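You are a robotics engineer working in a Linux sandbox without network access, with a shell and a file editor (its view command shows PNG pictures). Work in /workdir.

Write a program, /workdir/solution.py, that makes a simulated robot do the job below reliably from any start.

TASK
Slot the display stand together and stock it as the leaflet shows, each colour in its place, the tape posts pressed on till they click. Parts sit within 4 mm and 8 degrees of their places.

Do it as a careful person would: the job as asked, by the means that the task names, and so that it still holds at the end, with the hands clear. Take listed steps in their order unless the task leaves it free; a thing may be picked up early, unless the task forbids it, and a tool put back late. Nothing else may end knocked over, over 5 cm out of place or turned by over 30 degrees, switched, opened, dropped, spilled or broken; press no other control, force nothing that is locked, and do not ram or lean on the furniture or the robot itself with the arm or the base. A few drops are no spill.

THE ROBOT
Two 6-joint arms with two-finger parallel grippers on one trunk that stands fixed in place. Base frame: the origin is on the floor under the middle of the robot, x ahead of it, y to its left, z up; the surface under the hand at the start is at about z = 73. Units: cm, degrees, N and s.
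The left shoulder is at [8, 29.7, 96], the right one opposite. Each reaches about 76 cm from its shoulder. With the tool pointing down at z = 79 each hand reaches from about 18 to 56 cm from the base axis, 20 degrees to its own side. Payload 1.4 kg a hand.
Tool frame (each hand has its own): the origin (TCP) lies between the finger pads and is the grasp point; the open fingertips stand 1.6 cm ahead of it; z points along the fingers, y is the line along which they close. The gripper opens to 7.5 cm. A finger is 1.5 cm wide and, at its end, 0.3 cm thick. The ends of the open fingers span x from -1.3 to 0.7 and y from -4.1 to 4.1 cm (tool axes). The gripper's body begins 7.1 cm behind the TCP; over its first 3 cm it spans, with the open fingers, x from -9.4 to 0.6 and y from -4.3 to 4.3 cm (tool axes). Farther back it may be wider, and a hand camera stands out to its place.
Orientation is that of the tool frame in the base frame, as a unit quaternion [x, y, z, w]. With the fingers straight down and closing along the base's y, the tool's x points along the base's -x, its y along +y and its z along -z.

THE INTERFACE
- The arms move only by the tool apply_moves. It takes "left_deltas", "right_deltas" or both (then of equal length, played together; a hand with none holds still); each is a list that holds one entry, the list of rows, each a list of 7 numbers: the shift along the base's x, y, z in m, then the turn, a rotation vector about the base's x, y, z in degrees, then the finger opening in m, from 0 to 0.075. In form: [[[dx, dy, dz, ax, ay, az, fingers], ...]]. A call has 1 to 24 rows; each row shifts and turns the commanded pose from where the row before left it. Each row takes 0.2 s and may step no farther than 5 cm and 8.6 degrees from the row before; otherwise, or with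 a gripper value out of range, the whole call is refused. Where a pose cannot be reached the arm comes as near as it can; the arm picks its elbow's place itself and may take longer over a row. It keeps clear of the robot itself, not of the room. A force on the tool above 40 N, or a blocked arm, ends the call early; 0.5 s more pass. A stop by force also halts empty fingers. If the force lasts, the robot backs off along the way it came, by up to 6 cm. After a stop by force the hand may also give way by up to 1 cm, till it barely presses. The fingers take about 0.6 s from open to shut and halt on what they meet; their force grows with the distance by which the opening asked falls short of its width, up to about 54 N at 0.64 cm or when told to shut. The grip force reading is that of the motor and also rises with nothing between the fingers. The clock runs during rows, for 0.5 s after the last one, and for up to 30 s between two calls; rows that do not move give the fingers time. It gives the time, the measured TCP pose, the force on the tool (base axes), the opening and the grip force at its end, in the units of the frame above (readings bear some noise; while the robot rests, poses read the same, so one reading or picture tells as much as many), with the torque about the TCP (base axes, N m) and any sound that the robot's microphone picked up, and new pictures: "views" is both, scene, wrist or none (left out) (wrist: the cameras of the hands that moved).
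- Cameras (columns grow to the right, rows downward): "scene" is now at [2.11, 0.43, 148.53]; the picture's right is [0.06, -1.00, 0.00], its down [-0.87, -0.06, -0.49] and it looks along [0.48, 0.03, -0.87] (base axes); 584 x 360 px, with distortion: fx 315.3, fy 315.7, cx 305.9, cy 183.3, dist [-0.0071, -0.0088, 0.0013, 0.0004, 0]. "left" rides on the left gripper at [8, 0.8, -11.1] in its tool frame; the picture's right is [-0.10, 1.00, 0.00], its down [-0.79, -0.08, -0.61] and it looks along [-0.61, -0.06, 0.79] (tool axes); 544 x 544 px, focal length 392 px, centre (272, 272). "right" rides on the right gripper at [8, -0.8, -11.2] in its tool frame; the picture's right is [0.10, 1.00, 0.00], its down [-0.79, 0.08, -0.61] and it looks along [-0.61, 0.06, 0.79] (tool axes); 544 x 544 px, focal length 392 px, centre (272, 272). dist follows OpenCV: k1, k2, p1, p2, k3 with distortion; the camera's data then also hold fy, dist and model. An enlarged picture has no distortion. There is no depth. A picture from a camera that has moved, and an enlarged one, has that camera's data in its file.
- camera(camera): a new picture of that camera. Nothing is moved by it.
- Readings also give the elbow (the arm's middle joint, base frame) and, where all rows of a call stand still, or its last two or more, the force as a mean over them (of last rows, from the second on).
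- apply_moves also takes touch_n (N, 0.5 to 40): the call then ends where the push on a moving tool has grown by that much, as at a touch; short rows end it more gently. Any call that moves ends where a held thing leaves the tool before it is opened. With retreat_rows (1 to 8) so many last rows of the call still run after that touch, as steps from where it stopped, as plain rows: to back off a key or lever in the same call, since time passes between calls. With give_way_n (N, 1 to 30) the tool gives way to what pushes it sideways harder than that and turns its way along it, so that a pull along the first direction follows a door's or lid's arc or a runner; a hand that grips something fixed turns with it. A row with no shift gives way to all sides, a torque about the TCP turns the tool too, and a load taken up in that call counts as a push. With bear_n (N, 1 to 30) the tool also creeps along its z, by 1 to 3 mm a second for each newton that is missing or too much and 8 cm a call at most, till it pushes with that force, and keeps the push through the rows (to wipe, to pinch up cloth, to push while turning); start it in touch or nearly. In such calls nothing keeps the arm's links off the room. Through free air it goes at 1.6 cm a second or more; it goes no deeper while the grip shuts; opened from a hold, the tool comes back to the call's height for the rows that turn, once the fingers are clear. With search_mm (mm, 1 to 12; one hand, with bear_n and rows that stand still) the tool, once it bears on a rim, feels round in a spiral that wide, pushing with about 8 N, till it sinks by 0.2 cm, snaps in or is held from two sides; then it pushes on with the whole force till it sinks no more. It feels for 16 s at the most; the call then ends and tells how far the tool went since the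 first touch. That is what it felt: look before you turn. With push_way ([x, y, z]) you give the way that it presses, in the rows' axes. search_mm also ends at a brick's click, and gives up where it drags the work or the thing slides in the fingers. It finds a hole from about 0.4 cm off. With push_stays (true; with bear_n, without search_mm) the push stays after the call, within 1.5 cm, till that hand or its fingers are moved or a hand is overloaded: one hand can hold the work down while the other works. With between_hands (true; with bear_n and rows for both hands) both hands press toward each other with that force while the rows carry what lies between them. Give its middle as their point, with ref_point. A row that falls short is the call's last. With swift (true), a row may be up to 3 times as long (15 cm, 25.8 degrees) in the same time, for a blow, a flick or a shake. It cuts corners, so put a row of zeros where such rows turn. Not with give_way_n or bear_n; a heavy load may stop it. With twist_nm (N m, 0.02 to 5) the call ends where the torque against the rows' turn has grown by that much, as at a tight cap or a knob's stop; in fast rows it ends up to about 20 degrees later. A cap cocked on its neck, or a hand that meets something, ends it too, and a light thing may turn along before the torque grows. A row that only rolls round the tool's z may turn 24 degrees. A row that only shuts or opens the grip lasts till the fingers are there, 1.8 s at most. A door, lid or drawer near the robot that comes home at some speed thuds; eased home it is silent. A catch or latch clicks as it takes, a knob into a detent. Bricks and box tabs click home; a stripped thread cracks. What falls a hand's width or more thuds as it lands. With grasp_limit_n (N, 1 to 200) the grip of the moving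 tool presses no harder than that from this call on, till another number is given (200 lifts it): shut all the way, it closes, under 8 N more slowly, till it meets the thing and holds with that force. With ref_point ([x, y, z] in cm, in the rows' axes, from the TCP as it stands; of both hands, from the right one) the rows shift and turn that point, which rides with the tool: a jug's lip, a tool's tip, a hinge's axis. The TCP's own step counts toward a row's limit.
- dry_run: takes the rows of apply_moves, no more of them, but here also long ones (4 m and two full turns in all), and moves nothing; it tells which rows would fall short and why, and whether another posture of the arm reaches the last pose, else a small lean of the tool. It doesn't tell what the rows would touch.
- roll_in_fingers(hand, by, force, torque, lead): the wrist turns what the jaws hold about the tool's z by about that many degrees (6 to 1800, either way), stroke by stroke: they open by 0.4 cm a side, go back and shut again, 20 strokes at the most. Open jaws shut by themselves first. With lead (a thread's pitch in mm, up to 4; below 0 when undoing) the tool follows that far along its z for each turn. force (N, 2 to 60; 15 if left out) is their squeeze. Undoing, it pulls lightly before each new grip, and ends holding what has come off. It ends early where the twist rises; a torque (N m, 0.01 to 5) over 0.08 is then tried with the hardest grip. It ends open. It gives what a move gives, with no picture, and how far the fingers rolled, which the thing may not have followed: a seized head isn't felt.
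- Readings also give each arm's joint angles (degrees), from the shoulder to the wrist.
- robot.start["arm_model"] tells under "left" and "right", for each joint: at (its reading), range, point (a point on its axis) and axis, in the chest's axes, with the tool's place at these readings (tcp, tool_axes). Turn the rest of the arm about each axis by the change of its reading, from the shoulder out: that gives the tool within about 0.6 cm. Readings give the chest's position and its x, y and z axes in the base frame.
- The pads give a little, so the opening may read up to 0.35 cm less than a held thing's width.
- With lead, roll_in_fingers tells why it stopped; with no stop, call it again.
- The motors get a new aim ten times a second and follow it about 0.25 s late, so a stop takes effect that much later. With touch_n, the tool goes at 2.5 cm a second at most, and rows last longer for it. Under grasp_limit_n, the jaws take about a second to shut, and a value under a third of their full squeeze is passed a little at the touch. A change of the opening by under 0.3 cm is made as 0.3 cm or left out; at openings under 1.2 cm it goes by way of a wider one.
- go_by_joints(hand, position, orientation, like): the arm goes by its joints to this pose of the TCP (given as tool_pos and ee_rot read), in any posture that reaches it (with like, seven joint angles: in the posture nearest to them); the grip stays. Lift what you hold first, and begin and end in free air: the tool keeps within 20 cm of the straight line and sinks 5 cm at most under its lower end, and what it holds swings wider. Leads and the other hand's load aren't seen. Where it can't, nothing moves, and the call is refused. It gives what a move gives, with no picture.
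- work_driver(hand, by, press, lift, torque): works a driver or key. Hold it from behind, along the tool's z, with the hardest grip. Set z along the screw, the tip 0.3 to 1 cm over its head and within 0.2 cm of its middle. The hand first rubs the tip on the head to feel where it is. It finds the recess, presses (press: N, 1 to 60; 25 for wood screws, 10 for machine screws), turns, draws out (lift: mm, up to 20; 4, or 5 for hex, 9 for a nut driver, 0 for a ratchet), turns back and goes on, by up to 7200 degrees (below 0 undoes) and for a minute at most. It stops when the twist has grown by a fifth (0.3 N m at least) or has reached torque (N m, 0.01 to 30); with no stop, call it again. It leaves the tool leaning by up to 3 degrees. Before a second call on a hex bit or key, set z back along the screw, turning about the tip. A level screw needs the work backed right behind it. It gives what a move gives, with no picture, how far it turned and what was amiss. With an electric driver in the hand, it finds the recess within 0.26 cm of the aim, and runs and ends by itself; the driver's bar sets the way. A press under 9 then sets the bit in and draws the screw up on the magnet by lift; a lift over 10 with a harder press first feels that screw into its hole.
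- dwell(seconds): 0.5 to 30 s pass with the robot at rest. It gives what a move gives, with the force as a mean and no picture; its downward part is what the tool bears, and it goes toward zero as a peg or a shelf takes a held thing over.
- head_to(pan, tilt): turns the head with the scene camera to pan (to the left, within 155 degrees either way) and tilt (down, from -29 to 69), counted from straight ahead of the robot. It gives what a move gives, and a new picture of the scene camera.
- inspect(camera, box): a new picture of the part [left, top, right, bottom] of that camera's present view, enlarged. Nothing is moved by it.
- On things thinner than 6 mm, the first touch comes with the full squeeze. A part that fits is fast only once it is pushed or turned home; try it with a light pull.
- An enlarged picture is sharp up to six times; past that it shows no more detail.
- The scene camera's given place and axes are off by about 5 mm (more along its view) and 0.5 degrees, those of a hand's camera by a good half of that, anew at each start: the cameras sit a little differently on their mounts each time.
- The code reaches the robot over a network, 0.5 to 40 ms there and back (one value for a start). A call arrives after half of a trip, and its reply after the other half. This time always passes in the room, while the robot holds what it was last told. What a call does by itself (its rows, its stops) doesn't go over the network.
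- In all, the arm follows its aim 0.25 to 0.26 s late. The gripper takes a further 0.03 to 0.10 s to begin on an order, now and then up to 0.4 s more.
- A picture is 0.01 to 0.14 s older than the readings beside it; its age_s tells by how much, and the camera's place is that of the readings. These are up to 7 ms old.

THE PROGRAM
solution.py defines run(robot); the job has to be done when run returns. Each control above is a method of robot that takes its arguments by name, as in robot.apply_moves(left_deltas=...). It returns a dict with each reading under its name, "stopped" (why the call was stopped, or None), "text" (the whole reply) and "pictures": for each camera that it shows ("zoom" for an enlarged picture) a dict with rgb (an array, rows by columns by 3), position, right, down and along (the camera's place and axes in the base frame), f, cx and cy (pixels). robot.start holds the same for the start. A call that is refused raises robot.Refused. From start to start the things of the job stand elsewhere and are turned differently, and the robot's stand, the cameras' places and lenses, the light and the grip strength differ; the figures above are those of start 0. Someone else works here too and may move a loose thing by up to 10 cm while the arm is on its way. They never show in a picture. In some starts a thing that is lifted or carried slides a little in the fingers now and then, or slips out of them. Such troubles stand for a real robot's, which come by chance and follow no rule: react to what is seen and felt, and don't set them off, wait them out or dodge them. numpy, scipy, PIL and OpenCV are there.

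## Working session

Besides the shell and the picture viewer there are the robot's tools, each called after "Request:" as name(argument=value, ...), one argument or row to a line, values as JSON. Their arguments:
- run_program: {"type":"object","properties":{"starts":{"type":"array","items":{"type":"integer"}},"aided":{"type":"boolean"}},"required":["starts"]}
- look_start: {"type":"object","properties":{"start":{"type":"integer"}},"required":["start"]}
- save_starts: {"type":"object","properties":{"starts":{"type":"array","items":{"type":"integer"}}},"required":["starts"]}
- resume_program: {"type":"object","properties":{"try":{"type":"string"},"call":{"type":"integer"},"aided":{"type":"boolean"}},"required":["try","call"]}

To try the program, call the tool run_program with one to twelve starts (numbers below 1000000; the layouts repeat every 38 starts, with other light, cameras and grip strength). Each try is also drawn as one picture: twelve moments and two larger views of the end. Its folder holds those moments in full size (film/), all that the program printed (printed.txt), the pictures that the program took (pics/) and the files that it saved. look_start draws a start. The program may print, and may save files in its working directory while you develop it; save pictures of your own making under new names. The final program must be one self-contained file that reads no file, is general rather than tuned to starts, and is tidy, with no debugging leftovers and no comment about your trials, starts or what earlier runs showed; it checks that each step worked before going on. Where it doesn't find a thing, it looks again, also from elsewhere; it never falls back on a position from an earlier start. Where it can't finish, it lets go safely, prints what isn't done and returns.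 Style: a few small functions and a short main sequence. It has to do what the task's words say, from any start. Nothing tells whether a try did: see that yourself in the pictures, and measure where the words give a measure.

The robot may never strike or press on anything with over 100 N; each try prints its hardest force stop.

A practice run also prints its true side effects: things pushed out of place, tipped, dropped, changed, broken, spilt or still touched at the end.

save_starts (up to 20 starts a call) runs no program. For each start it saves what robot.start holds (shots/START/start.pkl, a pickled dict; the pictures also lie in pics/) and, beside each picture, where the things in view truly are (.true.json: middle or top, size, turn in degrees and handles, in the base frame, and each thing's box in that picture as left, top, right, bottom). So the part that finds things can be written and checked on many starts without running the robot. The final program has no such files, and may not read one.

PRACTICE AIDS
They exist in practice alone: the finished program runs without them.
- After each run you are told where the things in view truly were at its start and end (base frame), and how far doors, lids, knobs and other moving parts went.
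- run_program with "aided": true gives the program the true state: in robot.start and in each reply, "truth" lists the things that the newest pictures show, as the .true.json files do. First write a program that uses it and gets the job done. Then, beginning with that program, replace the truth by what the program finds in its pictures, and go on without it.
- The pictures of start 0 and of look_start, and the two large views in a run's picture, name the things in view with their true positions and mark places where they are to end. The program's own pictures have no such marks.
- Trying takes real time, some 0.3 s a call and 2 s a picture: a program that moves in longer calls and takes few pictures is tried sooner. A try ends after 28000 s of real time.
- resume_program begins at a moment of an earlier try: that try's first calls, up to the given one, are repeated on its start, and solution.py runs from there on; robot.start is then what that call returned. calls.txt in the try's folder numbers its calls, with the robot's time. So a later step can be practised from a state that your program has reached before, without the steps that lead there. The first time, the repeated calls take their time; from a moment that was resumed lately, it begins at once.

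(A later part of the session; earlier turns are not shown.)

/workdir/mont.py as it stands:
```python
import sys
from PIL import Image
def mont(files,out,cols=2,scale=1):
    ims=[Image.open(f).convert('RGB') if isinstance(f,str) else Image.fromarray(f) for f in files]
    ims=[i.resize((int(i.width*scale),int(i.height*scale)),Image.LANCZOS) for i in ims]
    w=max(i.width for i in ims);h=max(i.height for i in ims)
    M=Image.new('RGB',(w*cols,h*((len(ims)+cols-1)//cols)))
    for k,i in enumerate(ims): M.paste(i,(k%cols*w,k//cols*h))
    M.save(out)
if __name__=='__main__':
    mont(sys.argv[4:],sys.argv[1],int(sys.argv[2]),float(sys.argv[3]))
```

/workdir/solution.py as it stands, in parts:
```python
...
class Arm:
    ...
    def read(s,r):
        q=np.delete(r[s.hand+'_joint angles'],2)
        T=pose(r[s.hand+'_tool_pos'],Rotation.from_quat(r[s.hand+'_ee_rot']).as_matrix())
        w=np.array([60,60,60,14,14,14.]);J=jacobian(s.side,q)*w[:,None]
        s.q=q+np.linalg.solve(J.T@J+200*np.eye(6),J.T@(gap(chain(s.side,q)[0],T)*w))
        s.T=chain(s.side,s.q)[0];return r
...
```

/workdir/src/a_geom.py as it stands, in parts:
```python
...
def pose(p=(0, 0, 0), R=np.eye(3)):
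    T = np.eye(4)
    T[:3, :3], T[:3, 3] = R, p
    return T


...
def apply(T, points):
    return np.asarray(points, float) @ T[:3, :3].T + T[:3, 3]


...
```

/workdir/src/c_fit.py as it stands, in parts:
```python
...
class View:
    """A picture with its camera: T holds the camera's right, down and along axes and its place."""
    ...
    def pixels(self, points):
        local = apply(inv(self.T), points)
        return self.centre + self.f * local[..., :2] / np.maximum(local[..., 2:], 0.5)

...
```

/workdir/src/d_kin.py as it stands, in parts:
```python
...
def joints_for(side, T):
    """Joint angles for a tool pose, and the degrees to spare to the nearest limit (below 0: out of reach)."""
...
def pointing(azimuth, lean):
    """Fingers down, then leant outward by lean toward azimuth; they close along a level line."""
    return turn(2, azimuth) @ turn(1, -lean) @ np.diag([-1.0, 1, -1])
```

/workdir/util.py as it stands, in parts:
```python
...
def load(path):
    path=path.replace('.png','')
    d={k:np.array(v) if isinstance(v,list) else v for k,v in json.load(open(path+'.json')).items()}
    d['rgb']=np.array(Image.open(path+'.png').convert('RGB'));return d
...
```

```bash
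cd /workdir && ls runs/006_start21 runs/006_start21/pics; for f in runs/006_start21/pics/*zoom*.json; do python3 -c "
import json,sys
d=json.load(open('$f'));print('$f',{k:d[k] for k in d if k not in('right','down','along')})"; done | head -20; cat runs/006_start21/calls.txt | cut -c1-200 | head -30; ls runs/004_start0/pics runs/005_start0/pics runs/007_start38/pics | head -120 | tr '\n' ' '
```

```text
runs/006_start21:
calls.txt
film
film.png
pics
printed.txt
solution.py
truth.pkl

runs/006_start21/pics:
000_left.json
000_left.png
000_right.json
000_right.png
000_scene.json
000_scene.png
003_scene.json
003_scene.png
004_zoom.json
004_zoom.png
005_zoom.json
005_zoom.png
006_zoom.json
006_zoom.png
007_zoom.json
007_zoom.png
runs/006_start21/pics/004_zoom.json {'position': [3.14, 0.01, 149.68], 'f': 501.9, 'cx': 320.3, 'cy': 226.8, 'age_s': 0.096}
runs/006_start21/pics/005_zoom.json {'position': [3.14, 0.01, 149.68], 'f': 485.1, 'cx': 610.6, 'cy': 167.5, 'age_s': 0.093}
runs/006_start21/pics/006_zoom.json {'position': [3.14, 0.01, 149.68], 'f': 492.8, 'cx': 27.4, 'cy': 167.2, 'age_s': 0.08}
runs/006_start21/pics/007_zoom.json {'position': [3.14, 0.01, 149.68], 'f': 1515.5, 'cx': -35.5, 'cy': 199.9, 'age_s': 0.066}
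1 1.7 s go_by_joints
2 3.7 s go_by_joints
3 4.8 s head_to
4 4.9 s inspect
5 4.9 s inspect
6 4.9 s inspect
7 4.9 s inspect
runs/004_start0/pics: 000_left.json 000_left.png 000_right.json 000_right.png 000_scene.json 000_scene.png  runs/005_start0/pics: 000_left.json 000_left.png 000_right.json 000_right.png 000_scene.json 000_scene.png 003_scene.json 003_scene.png 004_zoom.json 004_zoom.png 005_zoom.json 005_zoom.png 006_zoom.json 006_zoom.png 007_zoom.json 007_zoom.png 008_zoom.json 008_zoom.png 009_zoom.json 009_zoom.png 010_zoom.json 010_zoom.png 011_zoom.json 011_zoom.png  runs/007_start38/pics: 000_left.json 000_left.png 000_right.json 000_right.png 000_scene.json 000_scene.png 003_scene.json 003_scene.png 004_zoom.json 004_zoom.png 005_zoom.json 005_zoom.png 006_zoom.json 006_zoom.png 007_zoom.json 007_zoom.png 008_zoom.json 008_zoom.png 009_zoom.json 009_zoom.png 010_zoom.json 010_zoom.png 011_zoom.json 011_zoom.png 012_zoom.json 012_zoom.png 013_zoom.json 013_zoom.png 014_zoom.json 014_zoom.png 015_zoom.json 015_zoom.png 016_zoom.json 016_zoom.png 017_zoom.json 017_zoom.png 018_zoom.json 018_zoom.png 019_zoom.json 019_zoom.png 021_right.json 021_right.png 022_zoom.json 022_zoom.png 023_zoom.json 023_zoom.png 056_right.json 056_right.png 057_zoom.json 057_zoom.png 058_zoom.json 058_zoom.png 059_zoom.json 059_zoom.png 060_zoom.json 060_zoom.png 061_zoom.json 061_zoom.png 062_zoom.json 062_zoom.png 063_zoom.json 063_zoom.png 064_zoom.json 064_zoom.png 065_zoom.json 065_zoom.png 
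```

```bash
cd /workdir && python3 mont.py pics/m.png 2 1 runs/006_start21/pics/003_scene.png runs/006_start21/pics/00[4-7]_zoom.png runs/006_start29/pics/003_scene.png; python3 -c "
from PIL import Image;import glob
for f in sorted(glob.glob('runs/006_start21/pics/*zoom.png')):print(Image.open(f).size)
import pickle;t=pickle.load(open('runs/006_start21/truth.pkl','rb'));print(type(t));print(str(t)[:1500])"; cat runs/006_start21/solution.py; cat runs/006_start21/printed.txt | tail -30 | cut -c1-300
```

```text
(584, 359)
(584, 359)
(584, 359)
(584, 359)
<class 'list'>
[{'name': 'stand base', 'centre': [44.0, 3.2, 73.9], 'size': [24.0, 20.0, 1.8], 'yaw': -89.0, 'tilt': 0, 'foot_top_z': [73.0, 74.8]}, {'name': 'stepped side', 'centre': [44.1, 35.9, 83.5], 'size': [0.6, 18.1, 19.9], 'yaw': -87.0, 'tilt': 0, 'foot_top_z': [73.6, 93.5]}, {'name': 'stepped side', 'centre': [44.4, 30.9, 83.5], 'size': [0.6, 18.1, 19.9], 'yaw': -87.0, 'tilt': 0, 'foot_top_z': [73.6, 93.5]}, {'name': 'header sign', 'centre': [44.1, 25.9, 76.4], 'size': [23.0, 0.6, 5.6], 'yaw': 3.0, 'tilt': 0, 'foot_top_z': [73.6, 79.2]}, {'name': 'stand shelf', 'centre': [43.5, -20.5, 73.5], 'size': [23.0, 5.0, 1.0], 'yaw': -1.0, 'tilt': 0, 'foot_top_z': [73.0, 74.0]}, {'name': 'stand shelf', 'centre': [46.2, -29.0, 73.5], 'size': [23.0, 5.0, 1.0], 'yaw': 0.0, 'tilt': 0, 'foot_top_z': [73.0, 74.0]}, {'name': 'stand shelf', 'centre': [46.2, -13.0, 74.0], 'size': [23.0, 5.0, 2.0], 'yaw': 0.0, 'tilt': 0, 'foot_top_z': [73.0, 75.0]}, {'name': 'washi tape roll', 'centre': [30.6, -32.9, 73.7], 'size': [4.2, 4.2, 1.5], 'yaw': 178.0, 'tilt': 0, 'foot_top_z': [73.0, 74.5]}, {'name': 'flower stamp', 'centre': [25.6, 21.2, 74.2], 'size': [3.0, 3.0, 2.4], 'yaw': -51.0, 'tilt': 0, 'foot_top_z': [73.0, 75.4]}, {'name': 'washi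 tape roll', 'centre': [25.2, -21.2, 73.7], 'size': [4.2, 4.2, 1.5], 'yaw': -166.0, 'tilt': 0, 'foot_top_z': [73.0, 74.5]}, {'name': 'flower stamp', 'centre': [31.0, 36.8, 74.2], 'size': [3.0, 3.0, 2.4], 'yaw': -75.0, 'tilt': 0, 'foot_top_z': [73.0, 75.4]}, {'name': 'washi t
import numpy as np, pickle, sys
from PIL import Image
from scipy.spatial.transform import Rotation as Rot
def rot(ax,deg): return Rot.from_rotvec(np.array(ax,float)*np.radians(deg)).as_matrix()
DOWN=np.diag([-1.,1,-1])
def proj(c,p):
    d=np.array(p)-c['position'];z=d@c['along']
    return np.array([c['cx']+c['f']*(d@c['right'])/z,c['cy']+c['f']*(d@c['down'])/z])
def run(robot):
    r=robot.start
    base=[t for t in r['truth'] if t['name']=='stand base'][0]['centre'] if isinstance(r['truth'],list) else None
    for h,s in (('left',1),('right',-1)):
        R=rot([0,0,1],s*70)@DOWN
        r=robot.go_by_joints(hand=h,position=[14,s*52,100],orientation=Rot.from_matrix(R).as_quat())
    r=robot.head_to(pan=0,tilt=52)
    c=r['pictures']['scene']
    pickle.dump(r['truth'],open('truth.pkl','wb'))
    r=robot.inspect(camera='scene',box=[146,70,438,250])
    r=robot.inspect(camera='scene',box=[0,100,292,280])
    r=robot.inspect(camera='scene',box=[292,100,584,280])
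    u=proj(c,np.array(base)+[15,-23,3])
    r=robot.inspect(camera='scene',box=[int(u[0]-48),int(u[1]-35),int(u[0]+49),int(u[1]+25)])
```

View /workdir/pics/m.png

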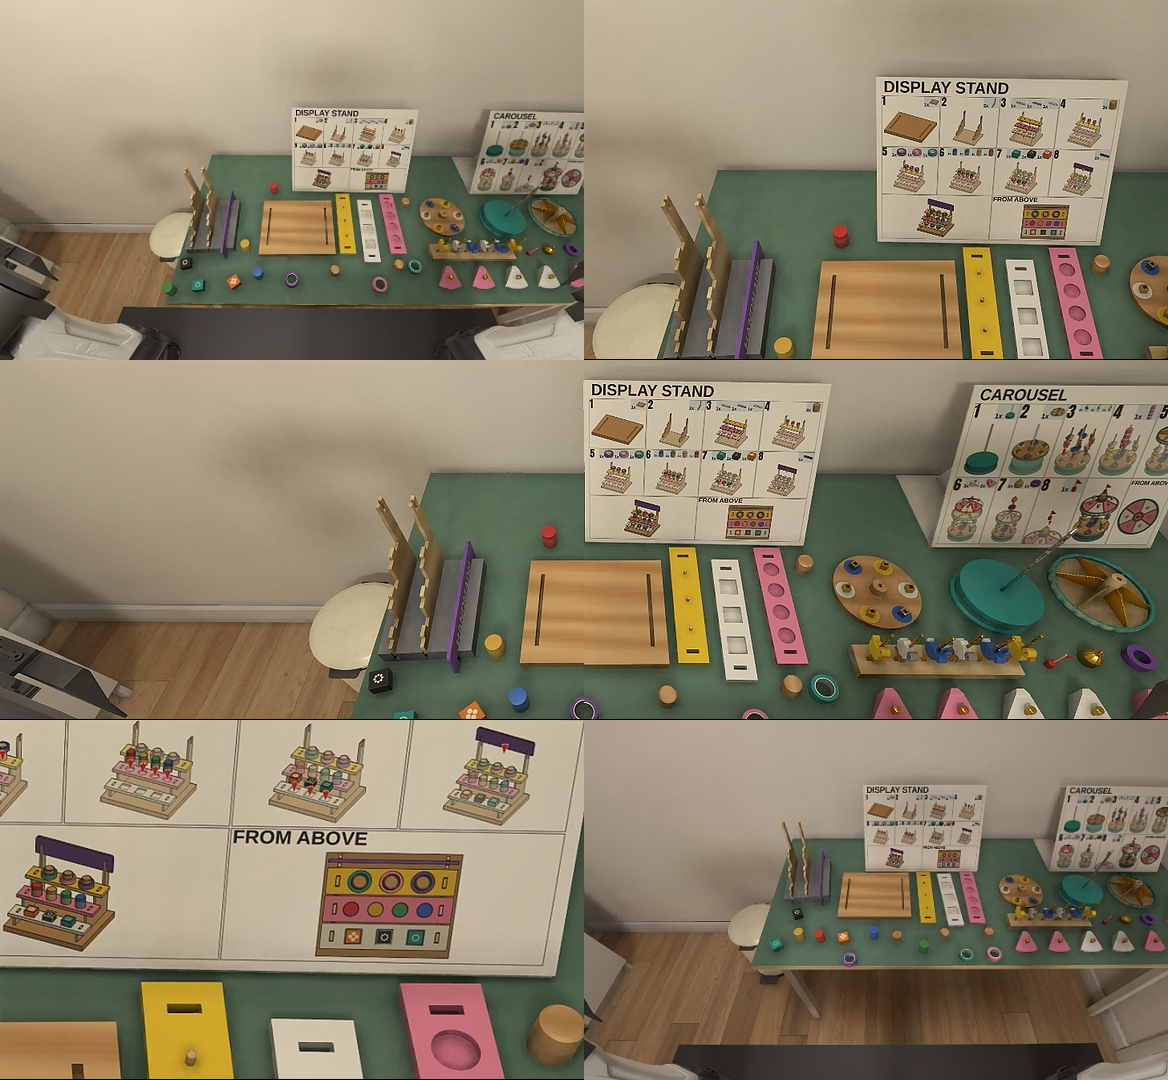

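```bash
cd /workdir && cat > t9.py <<'E'
for f in ['a_geom','d_kin']: exec(open(f'/workdir/src/{f}.py').read())
def m(side,ps,az,leans):
    best=max((min(joints_for(side,pose(p,pointing(a,l)))[1] for p in ps),l) for l in leans for a in np.atleast_1d(az))
    return best
for yaw in (0,):
 for xb in (40,43,46):
  for yb in (-11,-6,0,5,11):
    S=pose([xb,yb,74.8],rot(Z,yaw));P=lambda *v,up=3:[apply(S,v)+dz*Z for dz in(0,up)]
    o={}
    o['sideR']=m(1,P(0,-9.5,7.5),yaw,range(10,60,5))
    o['sideL']=m(1,P(0,9.5,7.5),yaw,range(10,60,5))
    o['top']=m(-1,P(4,0,10.3),yaw+90,range(0,45,5))
    o['low']=m(-1,P(-6.5,0,3.3),yaw+90,range(0,45,5))
    o['head']=m(1,P(7.9,0,19.3,up=4.5),yaw-90,range(0,60,5))
    o['postR']=m(-1,P(4,5.6,12.5),range(0,60,10),range(0,50,5))
    o['postL']=m(1,P(4,-5.6,12.5),range(-50,10,10),range(0,50,5))
    o['jarL']=m(1,P(-1.2,-6.6,9),range(-30,10,10),range(0,40,5))
    o['jarR']=m(-1,P(-1.2,6.6,9),range(0,40,10),range(0,40,5))
    o['stL']=m(1,P(-6.5,-5.6,5.5),yaw,range(0,45,5))
    o['stR']=m(-1,P(-6.5,5.6,5.5),yaw,range(0,45,5))
    print(yaw,xb,yb,' '.join(f'{k} {v[0]:.0f}@{v[1]}' for k,v in o.items()))
E
python3 t9.py
```

```text
0 40 -11 sideR 2@55 sideL 60@35 top 45@40 low 55@15 head 10@55 postR 66@35 postL 29@45 jarL 18@35 jarR 63@30 stL 24@40 stR 57@20
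0 40 -6 sideR 33@55 sideL 65@35 top 49@40 low 59@20 head 23@55 postR 66@45 postL 45@45 jarL 39@35 jarR 67@35 stL 46@40 stR 62@30
0 40 0 sideR 47@50 sideL 60@25 top 49@40 low 63@25 head 32@55 postR 60@45 postL 60@45 jarL 57@35 jarR 57@35 stL 59@35 stR 59@35
0 40 5 sideR 57@40 sideL 57@20 top 41@40 low 66@30 head 36@55 postR 48@45 postL 67@45 jarL 67@35 jarR 43@35 stL 61@30 stR 49@40
0 40 11 sideR 64@35 sideL 55@20 top 25@40 low 63@40 head 26@55 postR 29@45 postL 66@35 jarL 63@30 jarR 18@35 stL 57@20 stR 24@40
0 43 -11 sideR -12@55 sideL 59@40 top 41@40 low 57@20 head -25@55 postR 66@45 postL 19@45 jarL 7@35 jarR 66@30 stL 18@40 stR 62@25
0 43 -6 sideR 28@55 sideL 65@35 top 44@40 low 61@25 head 6@55 postR 65@45 postL 37@45 jarL 32@35 jarR 65@35 stL 41@40 stR 62@30
0 43 0 sideR 46@50 sideL 65@30 top 39@40 low 65@30 head 18@55 postR 53@45 postL 53@45 jarL 51@35 jarR 51@35 stL 57@35 stR 57@35
0 43 5 sideR 55@45 sideL 62@25 top 29@40 low 63@35 head 22@55 postR 40@45 postL 63@45 jarL 63@35 jarR 36@35 stL 61@35 stR 45@40
0 43 11 sideR 62@40 sideL 57@20 top 10@40 low 56@40 head 20@55 postR 19@45 postL 66@45 jarL 66@30 jarR 7@35 stL 62@25 stR 18@40
0 46 -11 sideR -30@55 sideL 58@45 top 36@40 low 56@25 head -45@55 postR 65@45 postL 4@45 jarL -19@35 jarR 67@35 stL 10@40 stR 63@30
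0 46 -6 sideR 20@55 sideL 64@40 top 35@40 low 61@30 head -30@55 postR 57@45 postL 27@45 jarL 23@35 jarR 58@35 stL 36@40 stR 63@35
0 46 0 sideR 45@55 sideL 67@35 top 26@40 low 61@30 head -7@55 postR 44@45 postL 44@45 jarL 43@35 jarR 43@35 stL 56@40 stR 56@40
0 46 5 sideR 53@50 sideL 65@30 top 14@40 low 58@40 head 2@55 postR 31@45 postL 55@45 jarL 56@35 jarR 27@35 stL 63@35 stR 40@40
0 46 11 sideR 60@40 sideL 63@25 top -25@40 low 48@40 head 3@55 postR 4@45 postL 65@45 jarL 67@35 jarR -19@35 stL 63@30 stR 10@40
```

```bash
cd /workdir && cp solution.py old_arm_test.py && cat > solution.py <<'E'
import pickle
for f in ['a_geom','c_fit','d_kin']: exec(open(f'/workdir/src/{f}.py').read())
def run(robot):
    for h,s in (('left',1),('right',-1)):
        T=pose([14,52*s,100],pointing(70*s,0))
        robot.go_by_joints(hand=h,position=T[:3,3],orientation=Rotation.from_matrix(T[:3,:3]).as_quat())
    r=robot.head_to(pan=0,tilt=56)
    pickle.dump(r['truth'],open('truth.pkl','wb'))
    v=View(r['pictures']['scene'])
    px=v.pixels(np.array([(x,y,z) for x,z in((19,73),(82,73),(82,94)) for y in(-56,46)]))
    lo,hi=px.min(0).clip(0),np.minimum(px.max(0),[584,360])
    size=np.array([195,120]);n=np.ceil((hi-lo-8)/(size-8)).astype(int)
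    for a in np.linspace(lo[0],hi[0]-size[0],n[0]):
        for b in np.linspace(lo[1],hi[1]-size[1],n[1]):
            robot.inspect(camera='scene',box=[int(a),int(b),int(a)+195,int(b)+120])
E
```

```text
(no output)
```

Request:
run_program(
  starts=[3,5,8,14,21,27,29,30,32,37],
  aided=true,
)

```text
start 3: the program ran to its end; ended at 5 s after 12 calls; force stops 0; side effects: none; picture: runs/014_start3/film.png
truly, at the start (base frame, cm): stand base middle [51.5, 9.5, 73.9], turned -90.0 degrees; stepped side middle [61.0, 37.7, 83.5], turned -73.0 degrees; stepped side middle [62.5, 33.0, 83.5], turned -73.0 degrees; header sign middle [63.4, 28.0, 76.4], turned 17.0 degrees; stand shelf middle [50.3, -15.7, 73.5], turned 1.0 degrees; stand shelf middle [51.2, -24.0, 73.5], turned 0.0 degrees; stand shelf middle [48.5, -7.1, 74.0], turned -1.0 degrees; washi tape roll middle [32.9, 10.9, 73.7], turned -102.0 degrees; flower stamp middle [44.2, 25.0, 74.2], turned -15.0 degrees; washi tape roll middle [29.1, -29.1, 73.7], turned -43.0 degrees; flower stamp middle [35.7, 28.9, 74.2], turned 163.0 degrees; washi tape roll middle [27.9, -1.4, 73.7], turned -119.0 degrees; flower stamp middle [46.5, 32.5, 74.2], turned -148.0 degrees; glitter jar middle [36.6, 23.4, 74.9], turned 114.0 degrees; glitter jar middle [47.7, 38.5, 74.9], turned 96.0 degrees; glitter jar middle [31.3, 23.3, 74.9], turned 73.0 degrees
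truly, at the end (base frame, cm): stand base middle [51.5, 9.5, 73.9], turned -90.0 degrees; stepped side middle [61.0, 37.7, 83.5], turned -73.0 degrees; stepped side middle [62.5, 33.0, 83.5], turned -73.0 degrees; header sign middle [63.4, 28.0, 76.4], turned 17.0 degrees; stand shelf middle [50.3, -15.7, 73.5], turned 1.0 degrees; stand shelf middle [51.2, -24.0, 73.5], turned 0.0 degrees; stand shelf middle [48.5, -7.1, 74.0], turned -1.0 degrees; washi tape roll middle [32.9, 10.9, 73.7], turned -102.0 degrees; flower stamp middle [44.2, 25.0, 74.2], turned -15.0 degrees; washi tape roll middle [29.1, -29.1, 73.7], turned -43.0 degrees; flower stamp middle [35.7, 28.9, 74.2], turned 163.0 degrees; washi tape roll middle [27.9, -1.4, 73.7], turned -119.0 degrees; flower stamp middle [46.5, 32.5, 74.2], turned -148.0 degrees; glitter jar middle [36.6, 23.4, 74.9], turned 114.0 degrees; glitter jar middle [47.7, 38.5, 74.9], turned 96.0 degrees; glitter jar middle [31.3, 23.3, 74.9], turned 73.0 degrees

start 5: the program ran to its end; ended at 5 s after 7 calls; force stops 0; side effects: none; picture: runs/014_start5/film.png
truly, at the start (base frame, cm): stand base middle [61.5, -10.5, 73.9], turned -90.0 degrees; stepped side middle [62.1, 20.8, 83.5], turned -91.0 degrees; stepped side middle [62.0, 15.8, 83.5], turned -91.0 degrees; header sign middle [61.4, 10.8, 76.4], turned -1.0 degrees; stand shelf middle [61.2, -36.0, 73.5], turned 0.0 degrees; stand shelf middle [60.0, -45.9, 73.5], turned 2.0 degrees; stand shelf middle [60.7, -29.0, 74.0], turned -2.0 degrees; washi tape roll middle [43.8, -26.9, 73.7], turned -97.0 degrees; flower stamp middle [46.3, -19.1, 74.2], turned -161.0 degrees; washi tape roll middle [46.3, -11.4, 73.7], turned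 13.0 degrees; flower stamp middle [47.1, -0.6, 74.2], turned -86.0 degrees; washi tape roll middle [38.6, -18.9, 73.7], turned 122.0 degrees; flower stamp middle [49.2, 5.1, 74.2], turned -90.0 degrees; glitter jar middle [39.7, 5.1, 74.9], turned -90.0 degrees; glitter jar middle [38.7, 15.9, 74.9], turned -24.0 degrees; glitter jar middle [40.5, -7.1, 74.9], turned 5.0 degrees
truly, at the end (base frame, cm): stand base middle [61.5, -10.5, 73.9], turned -90.0 degrees; stepped side middle [62.1, 20.8, 83.5], turned -91.0 degrees; stepped side middle [62.0, 15.8, 83.5], turned -91.0 degrees; header sign middle [61.4, 10.8, 76.4], turned -1.0 degrees; stand shelf middle [61.2, -36.0, 73.5], turned 0.0 degrees; stand shelf middle [60.0, -45.9, 73.5], turned 2.0 degrees; stand shelf middle [60.7, -29.0, 74.0], turned -2.0 degrees; washi tape roll middle [43.8, -26.9, 73.7], turned -97.0 degrees; flower stamp middle [46.3, -19.1, 74.2], turned -161.0 degrees; washi tape roll middle [46.3, -11.4, 73.7], turned 13.0 degrees; flower stamp middle [47.1, -0.6, 74.2], turned -86.0 degrees; washi tape roll middle [38.6, -18.9, 73.7], turned 122.0 degrees; flower stamp middle [49.2, 5.1, 74.2], turned -90.0 degrees; glitter jar middle [39.7, 5.1, 74.9], turned -90.0 degrees; glitter jar middle [38.7, 15.9, 74.9], turned -24.0 degrees; glitter jar middle [40.5, -7.1, 74.9], turned 5.0 degrees

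start 8: the program ran to its end; ended at 4 s after 7 calls; force stops 0; side effects: none; picture: runs/014_start8/film.png
truly, at the start (base frame, cm): stand base middle [46.3, 10.9, 73.9], turned -89.0 degrees; stepped side middle [54.6, 38.2, 83.5], turned -89.0 degrees; stepped side middle [54.6, 33.2, 83.5], turned -89.0 degrees; header sign middle [54.2, 28.2, 76.4], turned 1.0 degrees; stand shelf middle [44.8, -17.6, 73.5], turned -5.0 degrees; stand shelf middle [43.9, -27.3, 73.5], turned -8.0 degrees; stand shelf middle [45.2, -5.9, 74.0], turned 3.0 degrees; washi tape roll middle [28.5, -14.9, 73.7], turned -100.0 degrees; flower stamp middle [28.7, 36.7, 74.2], turned -94.0 degrees; washi tape roll middle [26.3, -22.8, 73.7], turned 8.0 degrees; flower stamp middle [25.9, 19.8, 74.2], turned 10.0 degrees; washi tape roll middle [28.4, -6.6, 73.7], turned -13.0 degrees; flower stamp middle [22.3, 14.5, 74.2], turned -16.0 degrees; glitter jar middle [36.8, 31.8, 74.9], turned 83.0 degrees; glitter jar middle [27.6, 4.5, 74.9], turned 10.0 degrees; glitter jar middle [31.0, 31.2, 74.9], turned 157.0 degrees
truly, at the end (base frame, cm): stand base middle [46.3, 10.9, 73.9], turned -89.0 degrees; stepped side middle [54.6, 38.2, 83.5], turned -89.0 degrees; stepped side middle [54.6, 33.2, 83.5], turned -89.0 degrees; header sign middle [54.2, 28.2, 76.4], turned 1.0 degrees; stand shelf middle [44.8, -17.6, 73.5], turned -5.0 degrees; stand shelf middle [43.9, -27.3, 73.5], turned -8.0 degrees; stand shelf middle [45.2, -5.9, 74.0], turned 3.0 degrees; washi tape roll middle [28.5, -14.9, 73.7], turned -100.0 degrees; flower stamp middle [28.7, 36.7, 74.2], turned -94.0 degrees; washi tape roll middle [26.3, -22.8, 73.7], turned 8.0 degrees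; flower stamp middle [25.9, 19.8, 74.2], turned 10.0 degrees; washi tape roll middle [28.4, -6.6, 73.7], turned -13.0 degrees; flower stamp middle [22.3, 14.5, 74.2], turned -16.0 degrees; glitter jar middle [36.8, 31.8, 74.9], turned 83.0 degrees; glitter jar middle [27.6, 4.5, 74.9], turned 10.0 degrees; glitter jar middle [31.0, 31.2, 74.9], turned 157.0 degrees

start 14: the program ran to its end; ended at 4 s after 9 calls; force stops 0; side effects: none; picture: runs/014_start14/film.png
truly, at the start (base frame, cm): stand base middle [59.7, -3.7, 73.9], turned -84.0 degrees; stepped side middle [68.9, 25.4, 83.5], turned -91.0 degrees; stepped side middle [68.8, 20.4, 83.5], turned -91.0 degrees; header sign middle [68.1, 15.4, 76.4], turned -1.0 degrees; stand shelf middle [61.0, -32.1, 73.5], turned 1.0 degrees; stand shelf middle [57.9, -42.8, 73.5], turned 6.0 degrees; stand shelf middle [59.8, -23.4, 74.0], turned 3.0 degrees; washi tape roll middle [43.3, -27.1, 73.7], turned -63.0 degrees; flower stamp middle [51.3, 13.2, 74.2], turned -102.0 degrees; washi tape roll middle [41.2, -42.4, 73.7], turned 17.0 degrees; flower stamp middle [54.7, 21.4, 74.2], turned -103.0 degrees; washi tape roll middle [38.0, -12.6, 73.7], turned 105.0 degrees; flower stamp middle [48.3, 21.4, 74.2], turned 165.0 degrees; glitter jar middle [40.6, 26.3, 74.9], turned -70.0 degrees; glitter jar middle [38.6, -3.8, 74.9], turned -30.0 degrees; glitter jar middle [37.1, 19.8, 74.9], turned 67.0 degrees
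truly, at the end (base frame, cm): stand base middle [59.7, -3.7, 73.9], turned -84.0 degrees; stepped side middle [68.9, 25.4, 83.5], turned -91.0 degrees; stepped side middle [68.8, 20.4, 83.5], turned -91.0 degrees; header sign middle [68.1, 15.4, 76.4], turned -1.0 degrees; stand shelf middle [61.0, -32.1, 73.5], turned 1.0 degrees; stand shelf middle [57.9, -42.8, 73.5], turned 6.0 degrees; stand shelf middle [59.8, -23.4, 74.0], turned 3.0 degrees; washi tape roll middle [43.3, -27.1, 73.7], turned -63.0 degrees; flower stamp middle [51.3, 13.2, 74.2], turned -102.0 degrees; washi tape roll middle [41.2, -42.4, 73.7], turned 17.0 degrees; flower stamp middle [54.7, 21.4, 74.2], turned -103.0 degrees; washi tape roll middle [38.0, -12.6, 73.7], turned 105.0 degrees; flower stamp middle [48.3, 21.4, 74.2], turned 165.0 degrees; glitter jar middle [40.6, 26.3, 74.9], turned -70.0 degrees; glitter jar middle [38.6, -3.8, 74.9], turned -30.0 degrees; glitter jar middle [37.1, 19.8, 74.9], turned 67.0 degrees

start 21: the program ran to its end; ended at 5 s after 7 calls; force stops 0; side effects: none; picture: runs/014_start21/film.png
truly, at the start (base frame, cm): stand base middle [44.0, 3.2, 73.9], turned -89.0 degrees; stepped side middle [44.1, 35.9, 83.5], turned -87.0 degrees; stepped side middle [44.4, 30.9, 83.5], turned -87.0 degrees; header sign middle [44.1, 25.9, 76.4], turned 3.0 degrees; stand shelf middle [43.5, -20.5, 73.5], turned -1.0 degrees; stand shelf middle [46.2, -29.0, 73.5], turned 0.0 degrees; stand shelf middle [46.2, -13.0, 74.0], turned 0.0 degrees; washi tape roll middle [30.6, -32.9, 73.7], turned 178.0 degrees; flower stamp middle [25.6, 21.2, 74.2], turned -51.0 degrees; washi tape roll middle [25.2, -21.2, 73.7], turned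 -166.0 degrees; flower stamp middle [31.0, 36.8, 74.2], turned -75.0 degrees; washi tape roll middle [26.6, 4.4, 73.7], turned 125.0 degrees; flower stamp middle [24.5, 31.2, 74.2], turned -172.0 degrees; glitter jar middle [59.2, 12.3, 74.9], turned 173.0 degrees; glitter jar middle [36.6, 19.4, 74.9], turned 166.0 degrees; glitter jar middle [23.2, 39.0, 74.9], turned 132.0 degrees
truly, at the end (base frame, cm): stand base middle [44.0, 3.2, 73.9], turned -89.0 degrees; stepped side middle [44.1, 35.9, 83.5], turned -87.0 degrees; stepped side middle [44.4, 30.9, 83.5], turned -87.0 degrees; header sign middle [44.1, 25.9, 76.4], turned 3.0 degrees; stand shelf middle [43.5, -20.5, 73.5], turned -1.0 degrees; stand shelf middle [46.2, -29.0, 73.5], turned 0.0 degrees; stand shelf middle [46.2, -13.0, 74.0], turned 0.0 degrees; washi tape roll middle [30.6, -32.9, 73.7], turned 178.0 degrees; flower stamp middle [25.6, 21.2, 74.2], turned -51.0 degrees; washi tape roll middle [25.2, -21.2, 73.7], turned -166.0 degrees; flower stamp middle [31.0, 36.8, 74.2], turned -75.0 degrees; washi tape roll middle [26.6, 4.4, 73.7], turned 125.0 degrees; flower stamp middle [24.5, 31.2, 74.2], turned -172.0 degrees; glitter jar middle [59.2, 12.3, 74.9], turned 173.0 degrees; glitter jar middle [36.6, 19.4, 74.9], turned 166.0 degrees; glitter jar middle [23.2, 39.0, 74.9], turned 132.0 degrees

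start 27: the program ran to its end; ended at 5 s after 12 calls; force stops 0; side effects: none; picture: runs/014_start27/film.png
truly, at the start (base frame, cm): stand base middle [44.6, 8.8, 73.9], turned -89.0 degrees; stepped side middle [53.0, 37.8, 83.5], turned -110.0 degrees; stepped side middle [51.3, 33.1, 83.5], turned -110.0 degrees; header sign middle [49.1, 28.6, 76.4], turned -20.0 degrees; stand shelf middle [46.2, -16.0, 73.5], turned 0.0 degrees; stand shelf middle [45.8, -24.8, 73.5], turned 6.0 degrees; stand shelf middle [46.2, -8.0, 74.0], turned 0.0 degrees; washi tape roll middle [30.4, -16.8, 73.7], turned 179.0 degrees; flower stamp middle [28.2, 12.3, 74.2], turned -168.0 degrees; washi tape roll middle [23.2, -15.1, 73.7], turned -49.0 degrees; flower stamp middle [28.5, 27.4, 74.2], turned -51.0 degrees; washi tape roll middle [29.0, -6.9, 73.7], turned 5.0 degrees; flower stamp middle [30.4, 34.0, 74.2], turned -6.0 degrees; glitter jar middle [26.7, 0.2, 74.9], turned -175.0 degrees; glitter jar middle [24.9, 5.6, 74.9], turned -114.0 degrees; glitter jar middle [34.1, 24.5, 74.9], turned 49.0 degrees
truly, at the end (base frame, cm): stand base middle [44.6, 8.8, 73.9], turned -89.0 degrees; stepped side middle [53.0, 37.8, 83.5], turned -110.0 degrees; stepped side middle [51.3, 33.1, 83.5], turned -110.0 degrees; header sign middle [49.1, 28.6, 76.4], turned -20.0 degrees; stand shelf middle [46.2, -16.0, 73.5], turned 0.0 degrees; stand shelf middle [45.8, -24.8, 73.5], turned 6.0 degrees; stand shelf middle [46.2, -8.0, 74.0], turned 0.0 degrees; washi tape roll middle [30.4, -16.8, 73.7], turned 179.0 degrees; flower stamp middle [28.2, 12.3, 74.2], turned -168.0 degrees; washi tape roll middle [23.2, -15.1, 73.7], turned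 -49.0 degrees; flower stamp middle [28.5, 27.4, 74.2], turned -51.0 degrees; washi tape roll middle [29.0, -6.9, 73.7], turned 5.0 degrees; flower stamp middle [30.4, 34.0, 74.2], turned -6.0 degrees; glitter jar middle [26.7, 0.2, 74.9], turned -175.0 degrees; glitter jar middle [24.9, 5.6, 74.9], turned -114.0 degrees; glitter jar middle [34.1, 24.5, 74.9], turned 49.0 degrees

start 29: the program ran to its end; ended at 5 s after 9 calls; force stops 0; side effects: none; picture: runs/014_start29/film.png
truly, at the start (base frame, cm): stand base middle [66.5, 4.5, 73.9], turned -90.0 degrees; stepped side middle [72.6, 33.5, 83.5], turned -84.0 degrees; stepped side middle [73.1, 28.5, 83.5], turned -84.0 degrees; header sign middle [73.0, 23.5, 76.4], turned 6.0 degrees; stand shelf middle [65.2, -21.2, 73.5], turned 3.0 degrees; stand shelf middle [66.2, -29.0, 73.5], turned 0.0 degrees; stand shelf middle [66.2, -13.0, 74.0], turned 0.0 degrees; washi tape roll middle [43.1, -23.3, 73.7], turned -155.0 degrees; flower stamp middle [48.7, 13.8, 74.2], turned 16.0 degrees; washi tape roll middle [43.3, -31.6, 73.7], turned 135.0 degrees; flower stamp middle [58.0, 29.8, 74.2], turned -157.0 degrees; washi tape roll middle [41.8, 11.3, 73.7], turned -40.0 degrees; flower stamp middle [46.2, 33.8, 74.2], turned -54.0 degrees; glitter jar middle [49.0, 21.0, 74.9], turned 132.0 degrees; glitter jar middle [49.7, 27.4, 74.9], turned 164.0 degrees; glitter jar middle [45.3, -10.6, 74.9], turned 144.0 degrees
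truly, at the end (base frame, cm): stand base middle [66.5, 4.5, 73.9], turned -90.0 degrees; stepped side middle [72.6, 33.5, 83.5], turned -84.0 degrees; stepped side middle [73.1, 28.5, 83.5], turned -84.0 degrees; header sign middle [73.0, 23.5, 76.4], turned 6.0 degrees; stand shelf middle [65.2, -21.2, 73.5], turned 3.0 degrees; stand shelf middle [66.2, -29.0, 73.5], turned 0.0 degrees; stand shelf middle [66.2, -13.0, 74.0], turned 0.0 degrees; washi tape roll middle [43.1, -23.3, 73.7], turned -155.0 degrees; flower stamp middle [48.7, 13.8, 74.2], turned 16.0 degrees; washi tape roll middle [43.3, -31.6, 73.7], turned 135.0 degrees; flower stamp middle [58.0, 29.8, 74.2], turned -157.0 degrees; washi tape roll middle [41.8, 11.3, 73.7], turned -40.0 degrees; flower stamp middle [46.2, 33.8, 74.2], turned -54.0 degrees; glitter jar middle [49.0, 21.0, 74.9], turned 132.0 degrees; glitter jar middle [49.7, 27.4, 74.9], turned 164.0 degrees; glitter jar middle [45.3, -10.6, 74.9], turned 144.0 degrees

start 30: the program ran to its end; ended at 5 s after 7 calls; force stops 0; side effects: none; picture: runs/014_start30/film.png
truly, at the start (base frame, cm): stand base middle [51.5, -10.5, 73.9], turned -90.0 degrees; stepped side middle [54.4, 17.6, 83.5], turned -75.0 degrees; stepped side middle [55.7, 12.8, 83.5], turned -75.0 degrees; header sign middle [56.5, 7.8, 76.4], turned 15.0 degrees; stand shelf middle [51.2, -36.0, 73.5], turned 0.0 degrees; stand shelf middle [51.1, -42.9, 73.5], turned 2.0 degrees; stand shelf middle [50.4, -27.8, 74.0], turned -4.0 degrees; washi tape roll middle [30.8, -38.5, 73.7], turned -11.0 degrees; flower stamp middle [37.6, -6.7, 74.2], turned -173.0 degrees; washi tape roll middle [35.3, -47.6, 73.7], turned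 -168.0 degrees; flower stamp middle [30.8, -5.8, 74.2], turned -168.0 degrees; washi tape roll middle [33.0, -28.8, 73.7], turned -25.0 degrees; flower stamp middle [39.8, 6.9, 74.2], turned 109.0 degrees; glitter jar middle [28.8, 5.3, 74.9], turned -98.0 degrees; glitter jar middle [33.6, 18.5, 74.9], turned 92.0 degrees; glitter jar middle [30.2, -11.6, 74.9], turned 79.0 degrees
truly, at the end (base frame, cm): stand base middle [51.5, -10.5, 73.9], turned -90.0 degrees; stepped side middle [54.4, 17.6, 83.5], turned -75.0 degrees; stepped side middle [55.7, 12.8, 83.5], turned -75.0 degrees; header sign middle [56.5, 7.8, 76.4], turned 15.0 degrees; stand shelf middle [51.2, -36.0, 73.5], turned 0.0 degrees; stand shelf middle [51.1, -42.9, 73.5], turned 2.0 degrees; stand shelf middle [50.4, -27.8, 74.0], turned -4.0 degrees; washi tape roll middle [30.8, -38.5, 73.7], turned -11.0 degrees; flower stamp middle [37.6, -6.7, 74.2], turned -173.0 degrees; washi tape roll middle [35.3, -47.6, 73.7], turned -168.0 degrees; flower stamp middle [30.8, -5.8, 74.2], turned -168.0 degrees; washi tape roll middle [33.0, -28.8, 73.7], turned -25.0 degrees; flower stamp middle [39.8, 6.9, 74.2], turned 109.0 degrees; glitter jar middle [28.8, 5.3, 74.9], turned -98.0 degrees; glitter jar middle [33.6, 18.5, 74.9], turned 92.0 degrees; glitter jar middle [30.2, -11.6, 74.9], turned 79.0 degrees

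start 32: the program ran to its end; ended at 5 s after 7 calls; force stops 0; side effects: none; picture: runs/014_start32/film.png
truly, at the start (base frame, cm): stand base middle [56.5, -5.5, 73.9], turned -90.0 degrees; stepped side middle [58.0, 23.2, 83.5], turned -70.0 degrees; stepped side middle [59.8, 18.5, 83.5], turned -70.0 degrees; header sign middle [61.0, 13.6, 76.4], turned 20.0 degrees; stand shelf middle [56.2, -31.0, 73.5], turned 0.0 degrees; stand shelf middle [55.9, -40.9, 73.5], turned -11.0 degrees; stand shelf middle [56.0, -22.6, 74.0], turned -2.0 degrees; washi tape roll middle [40.3, -20.6, 73.7], turned -77.0 degrees; flower stamp middle [32.5, 6.4, 74.2], turned -111.0 degrees; washi tape roll middle [38.6, -44.3, 73.7], turned 69.0 degrees; flower stamp middle [37.8, 19.7, 74.2], turned -109.0 degrees; washi tape roll middle [37.2, -13.0, 73.7], turned -61.0 degrees; flower stamp middle [42.8, 25.2, 74.2], turned -16.0 degrees; glitter jar middle [38.7, 11.7, 74.9], turned -158.0 degrees; glitter jar middle [40.7, 5.7, 74.9], turned -73.0 degrees; glitter jar middle [36.6, -6.5, 74.9], turned -138.0 degrees
truly, at the end (base frame, cm): stand base middle [56.5, -5.5, 73.9], turned -90.0 degrees; stepped side middle [58.0, 23.2, 83.5], turned -70.0 degrees; stepped side middle [59.8, 18.5, 83.5], turned -70.0 degrees; header sign middle [61.0, 13.6, 76.4], turned 20.0 degrees; stand shelf middle [56.2, -31.0, 73.5], turned 0.0 degrees; stand shelf middle [55.9, -40.9, 73.5], turned -11.0 degrees; stand shelf middle [56.0, -22.6, 74.0], turned -2.0 degrees; washi tape roll middle [40.3, -20.6, 73.7], turned -77.0 degrees; flower stamp middle [32.5, 6.4, 74.2], turned -111.0 degrees; washi tape roll middle [38.6, -44.3, 73.7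], turned 69.0 degrees; flower stamp middle [37.8, 19.7, 74.2], turned -109.0 degrees; washi tape roll middle [37.2, -13.0, 73.7], turned -61.0 degrees; flower stamp middle [42.8, 25.2, 74.2], turned -16.0 degrees; glitter jar middle [38.7, 11.7, 74.9], turned -158.0 degrees; glitter jar middle [40.7, 5.7, 74.9], turned -73.0 degrees; glitter jar middle [36.6, -6.5, 74.9], turned -138.0 degrees

start 37: the program ran to its end; ended at 5 s after 12 calls; force stops 0; side effects: none; picture: runs/014_start37/film.png
truly, at the start (base frame, cm): stand base middle [61.5, 4.5, 73.9], turned -90.0 degrees; stepped side middle [65.5, 31.9, 83.5], turned -93.0 degrees; stepped side middle [65.3, 26.9, 83.5], turned -93.0 degrees; header sign middle [64.5, 21.9, 76.4], turned -3.0 degrees; stand shelf middle [60.5, -22.5, 73.5], turned 7.0 degrees; stand shelf middle [60.1, -30.6, 73.5], turned 0.0 degrees; stand shelf middle [55.3, -14.0, 74.0], turned 2.0 degrees; washi tape roll middle [37.1, -13.7, 73.7], turned -147.0 degrees; flower stamp middle [46.1, 13.6, 74.2], turned -93.0 degrees; washi tape roll middle [39.1, -22.5, 73.7], turned -25.0 degrees; flower stamp middle [50.4, 31.8, 74.2], turned 135.0 degrees; washi tape roll middle [47.3, -1.6, 73.7], turned -70.0 degrees; flower stamp middle [39.6, 7.1, 74.2], turned 12.0 degrees; glitter jar middle [40.1, 14.2, 74.9], turned 12.0 degrees; glitter jar middle [48.2, 21.9, 74.9], turned -47.0 degrees; glitter jar middle [48.1, 6.5, 74.9], turned 172.0 degrees
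truly, at the end (base frame, cm): stand base middle [61.5, 4.5, 73.9], turned -90.0 degrees; stepped side middle [65.5, 31.9, 83.5], turned -93.0 degrees; stepped side middle [65.3, 26.9, 83.5], turned -93.0 degrees; header sign middle [64.5, 21.9, 76.4], turned -3.0 degrees; stand shelf middle [60.5, -22.5, 73.5], turned 7.0 degrees; stand shelf middle [60.1, -30.6, 73.5], turned 0.0 degrees; stand shelf middle [55.3, -14.0, 74.0], turned 2.0 degrees; washi tape roll middle [37.1, -13.7, 73.7], turned -147.0 degrees; flower stamp middle [46.1, 13.6, 74.2], turned -93.0 degrees; washi tape roll middle [39.1, -22.5, 73.7], turned -25.0 degrees; flower stamp middle [50.4, 31.8, 74.2], turned 135.0 degrees; washi tape roll middle [47.3, -1.6, 73.7], turned -70.0 degrees; flower stamp middle [39.6, 7.1, 74.2], turned 12.0 degrees; glitter jar middle [40.1, 14.2, 74.9], turned 12.0 degrees; glitter jar middle [48.2, 21.9, 74.9], turned -47.0 degrees; glitter jar middle [48.1, 6.5, 74.9], turned 172.0 degrees
```

```bash
cd /workdir && python3 mont.py pics/m.png 3 0.9 runs/014_start8/pics/0*_zoom.png runs/014_start30/pics/0*_zoom.png runs/014_start14/pics/003_scene.png; ls runs/014_start8/pics
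```

```text
000_left.json
000_left.png
000_right.json
000_right.png
000_scene.json
000_scene.png
003_scene.json
003_scene.png
004_zoom.json
004_zoom.png
005_zoom.json
005_zoom.png
006_zoom.json
006_zoom.png
007_zoom.json
007_zoom.png
```

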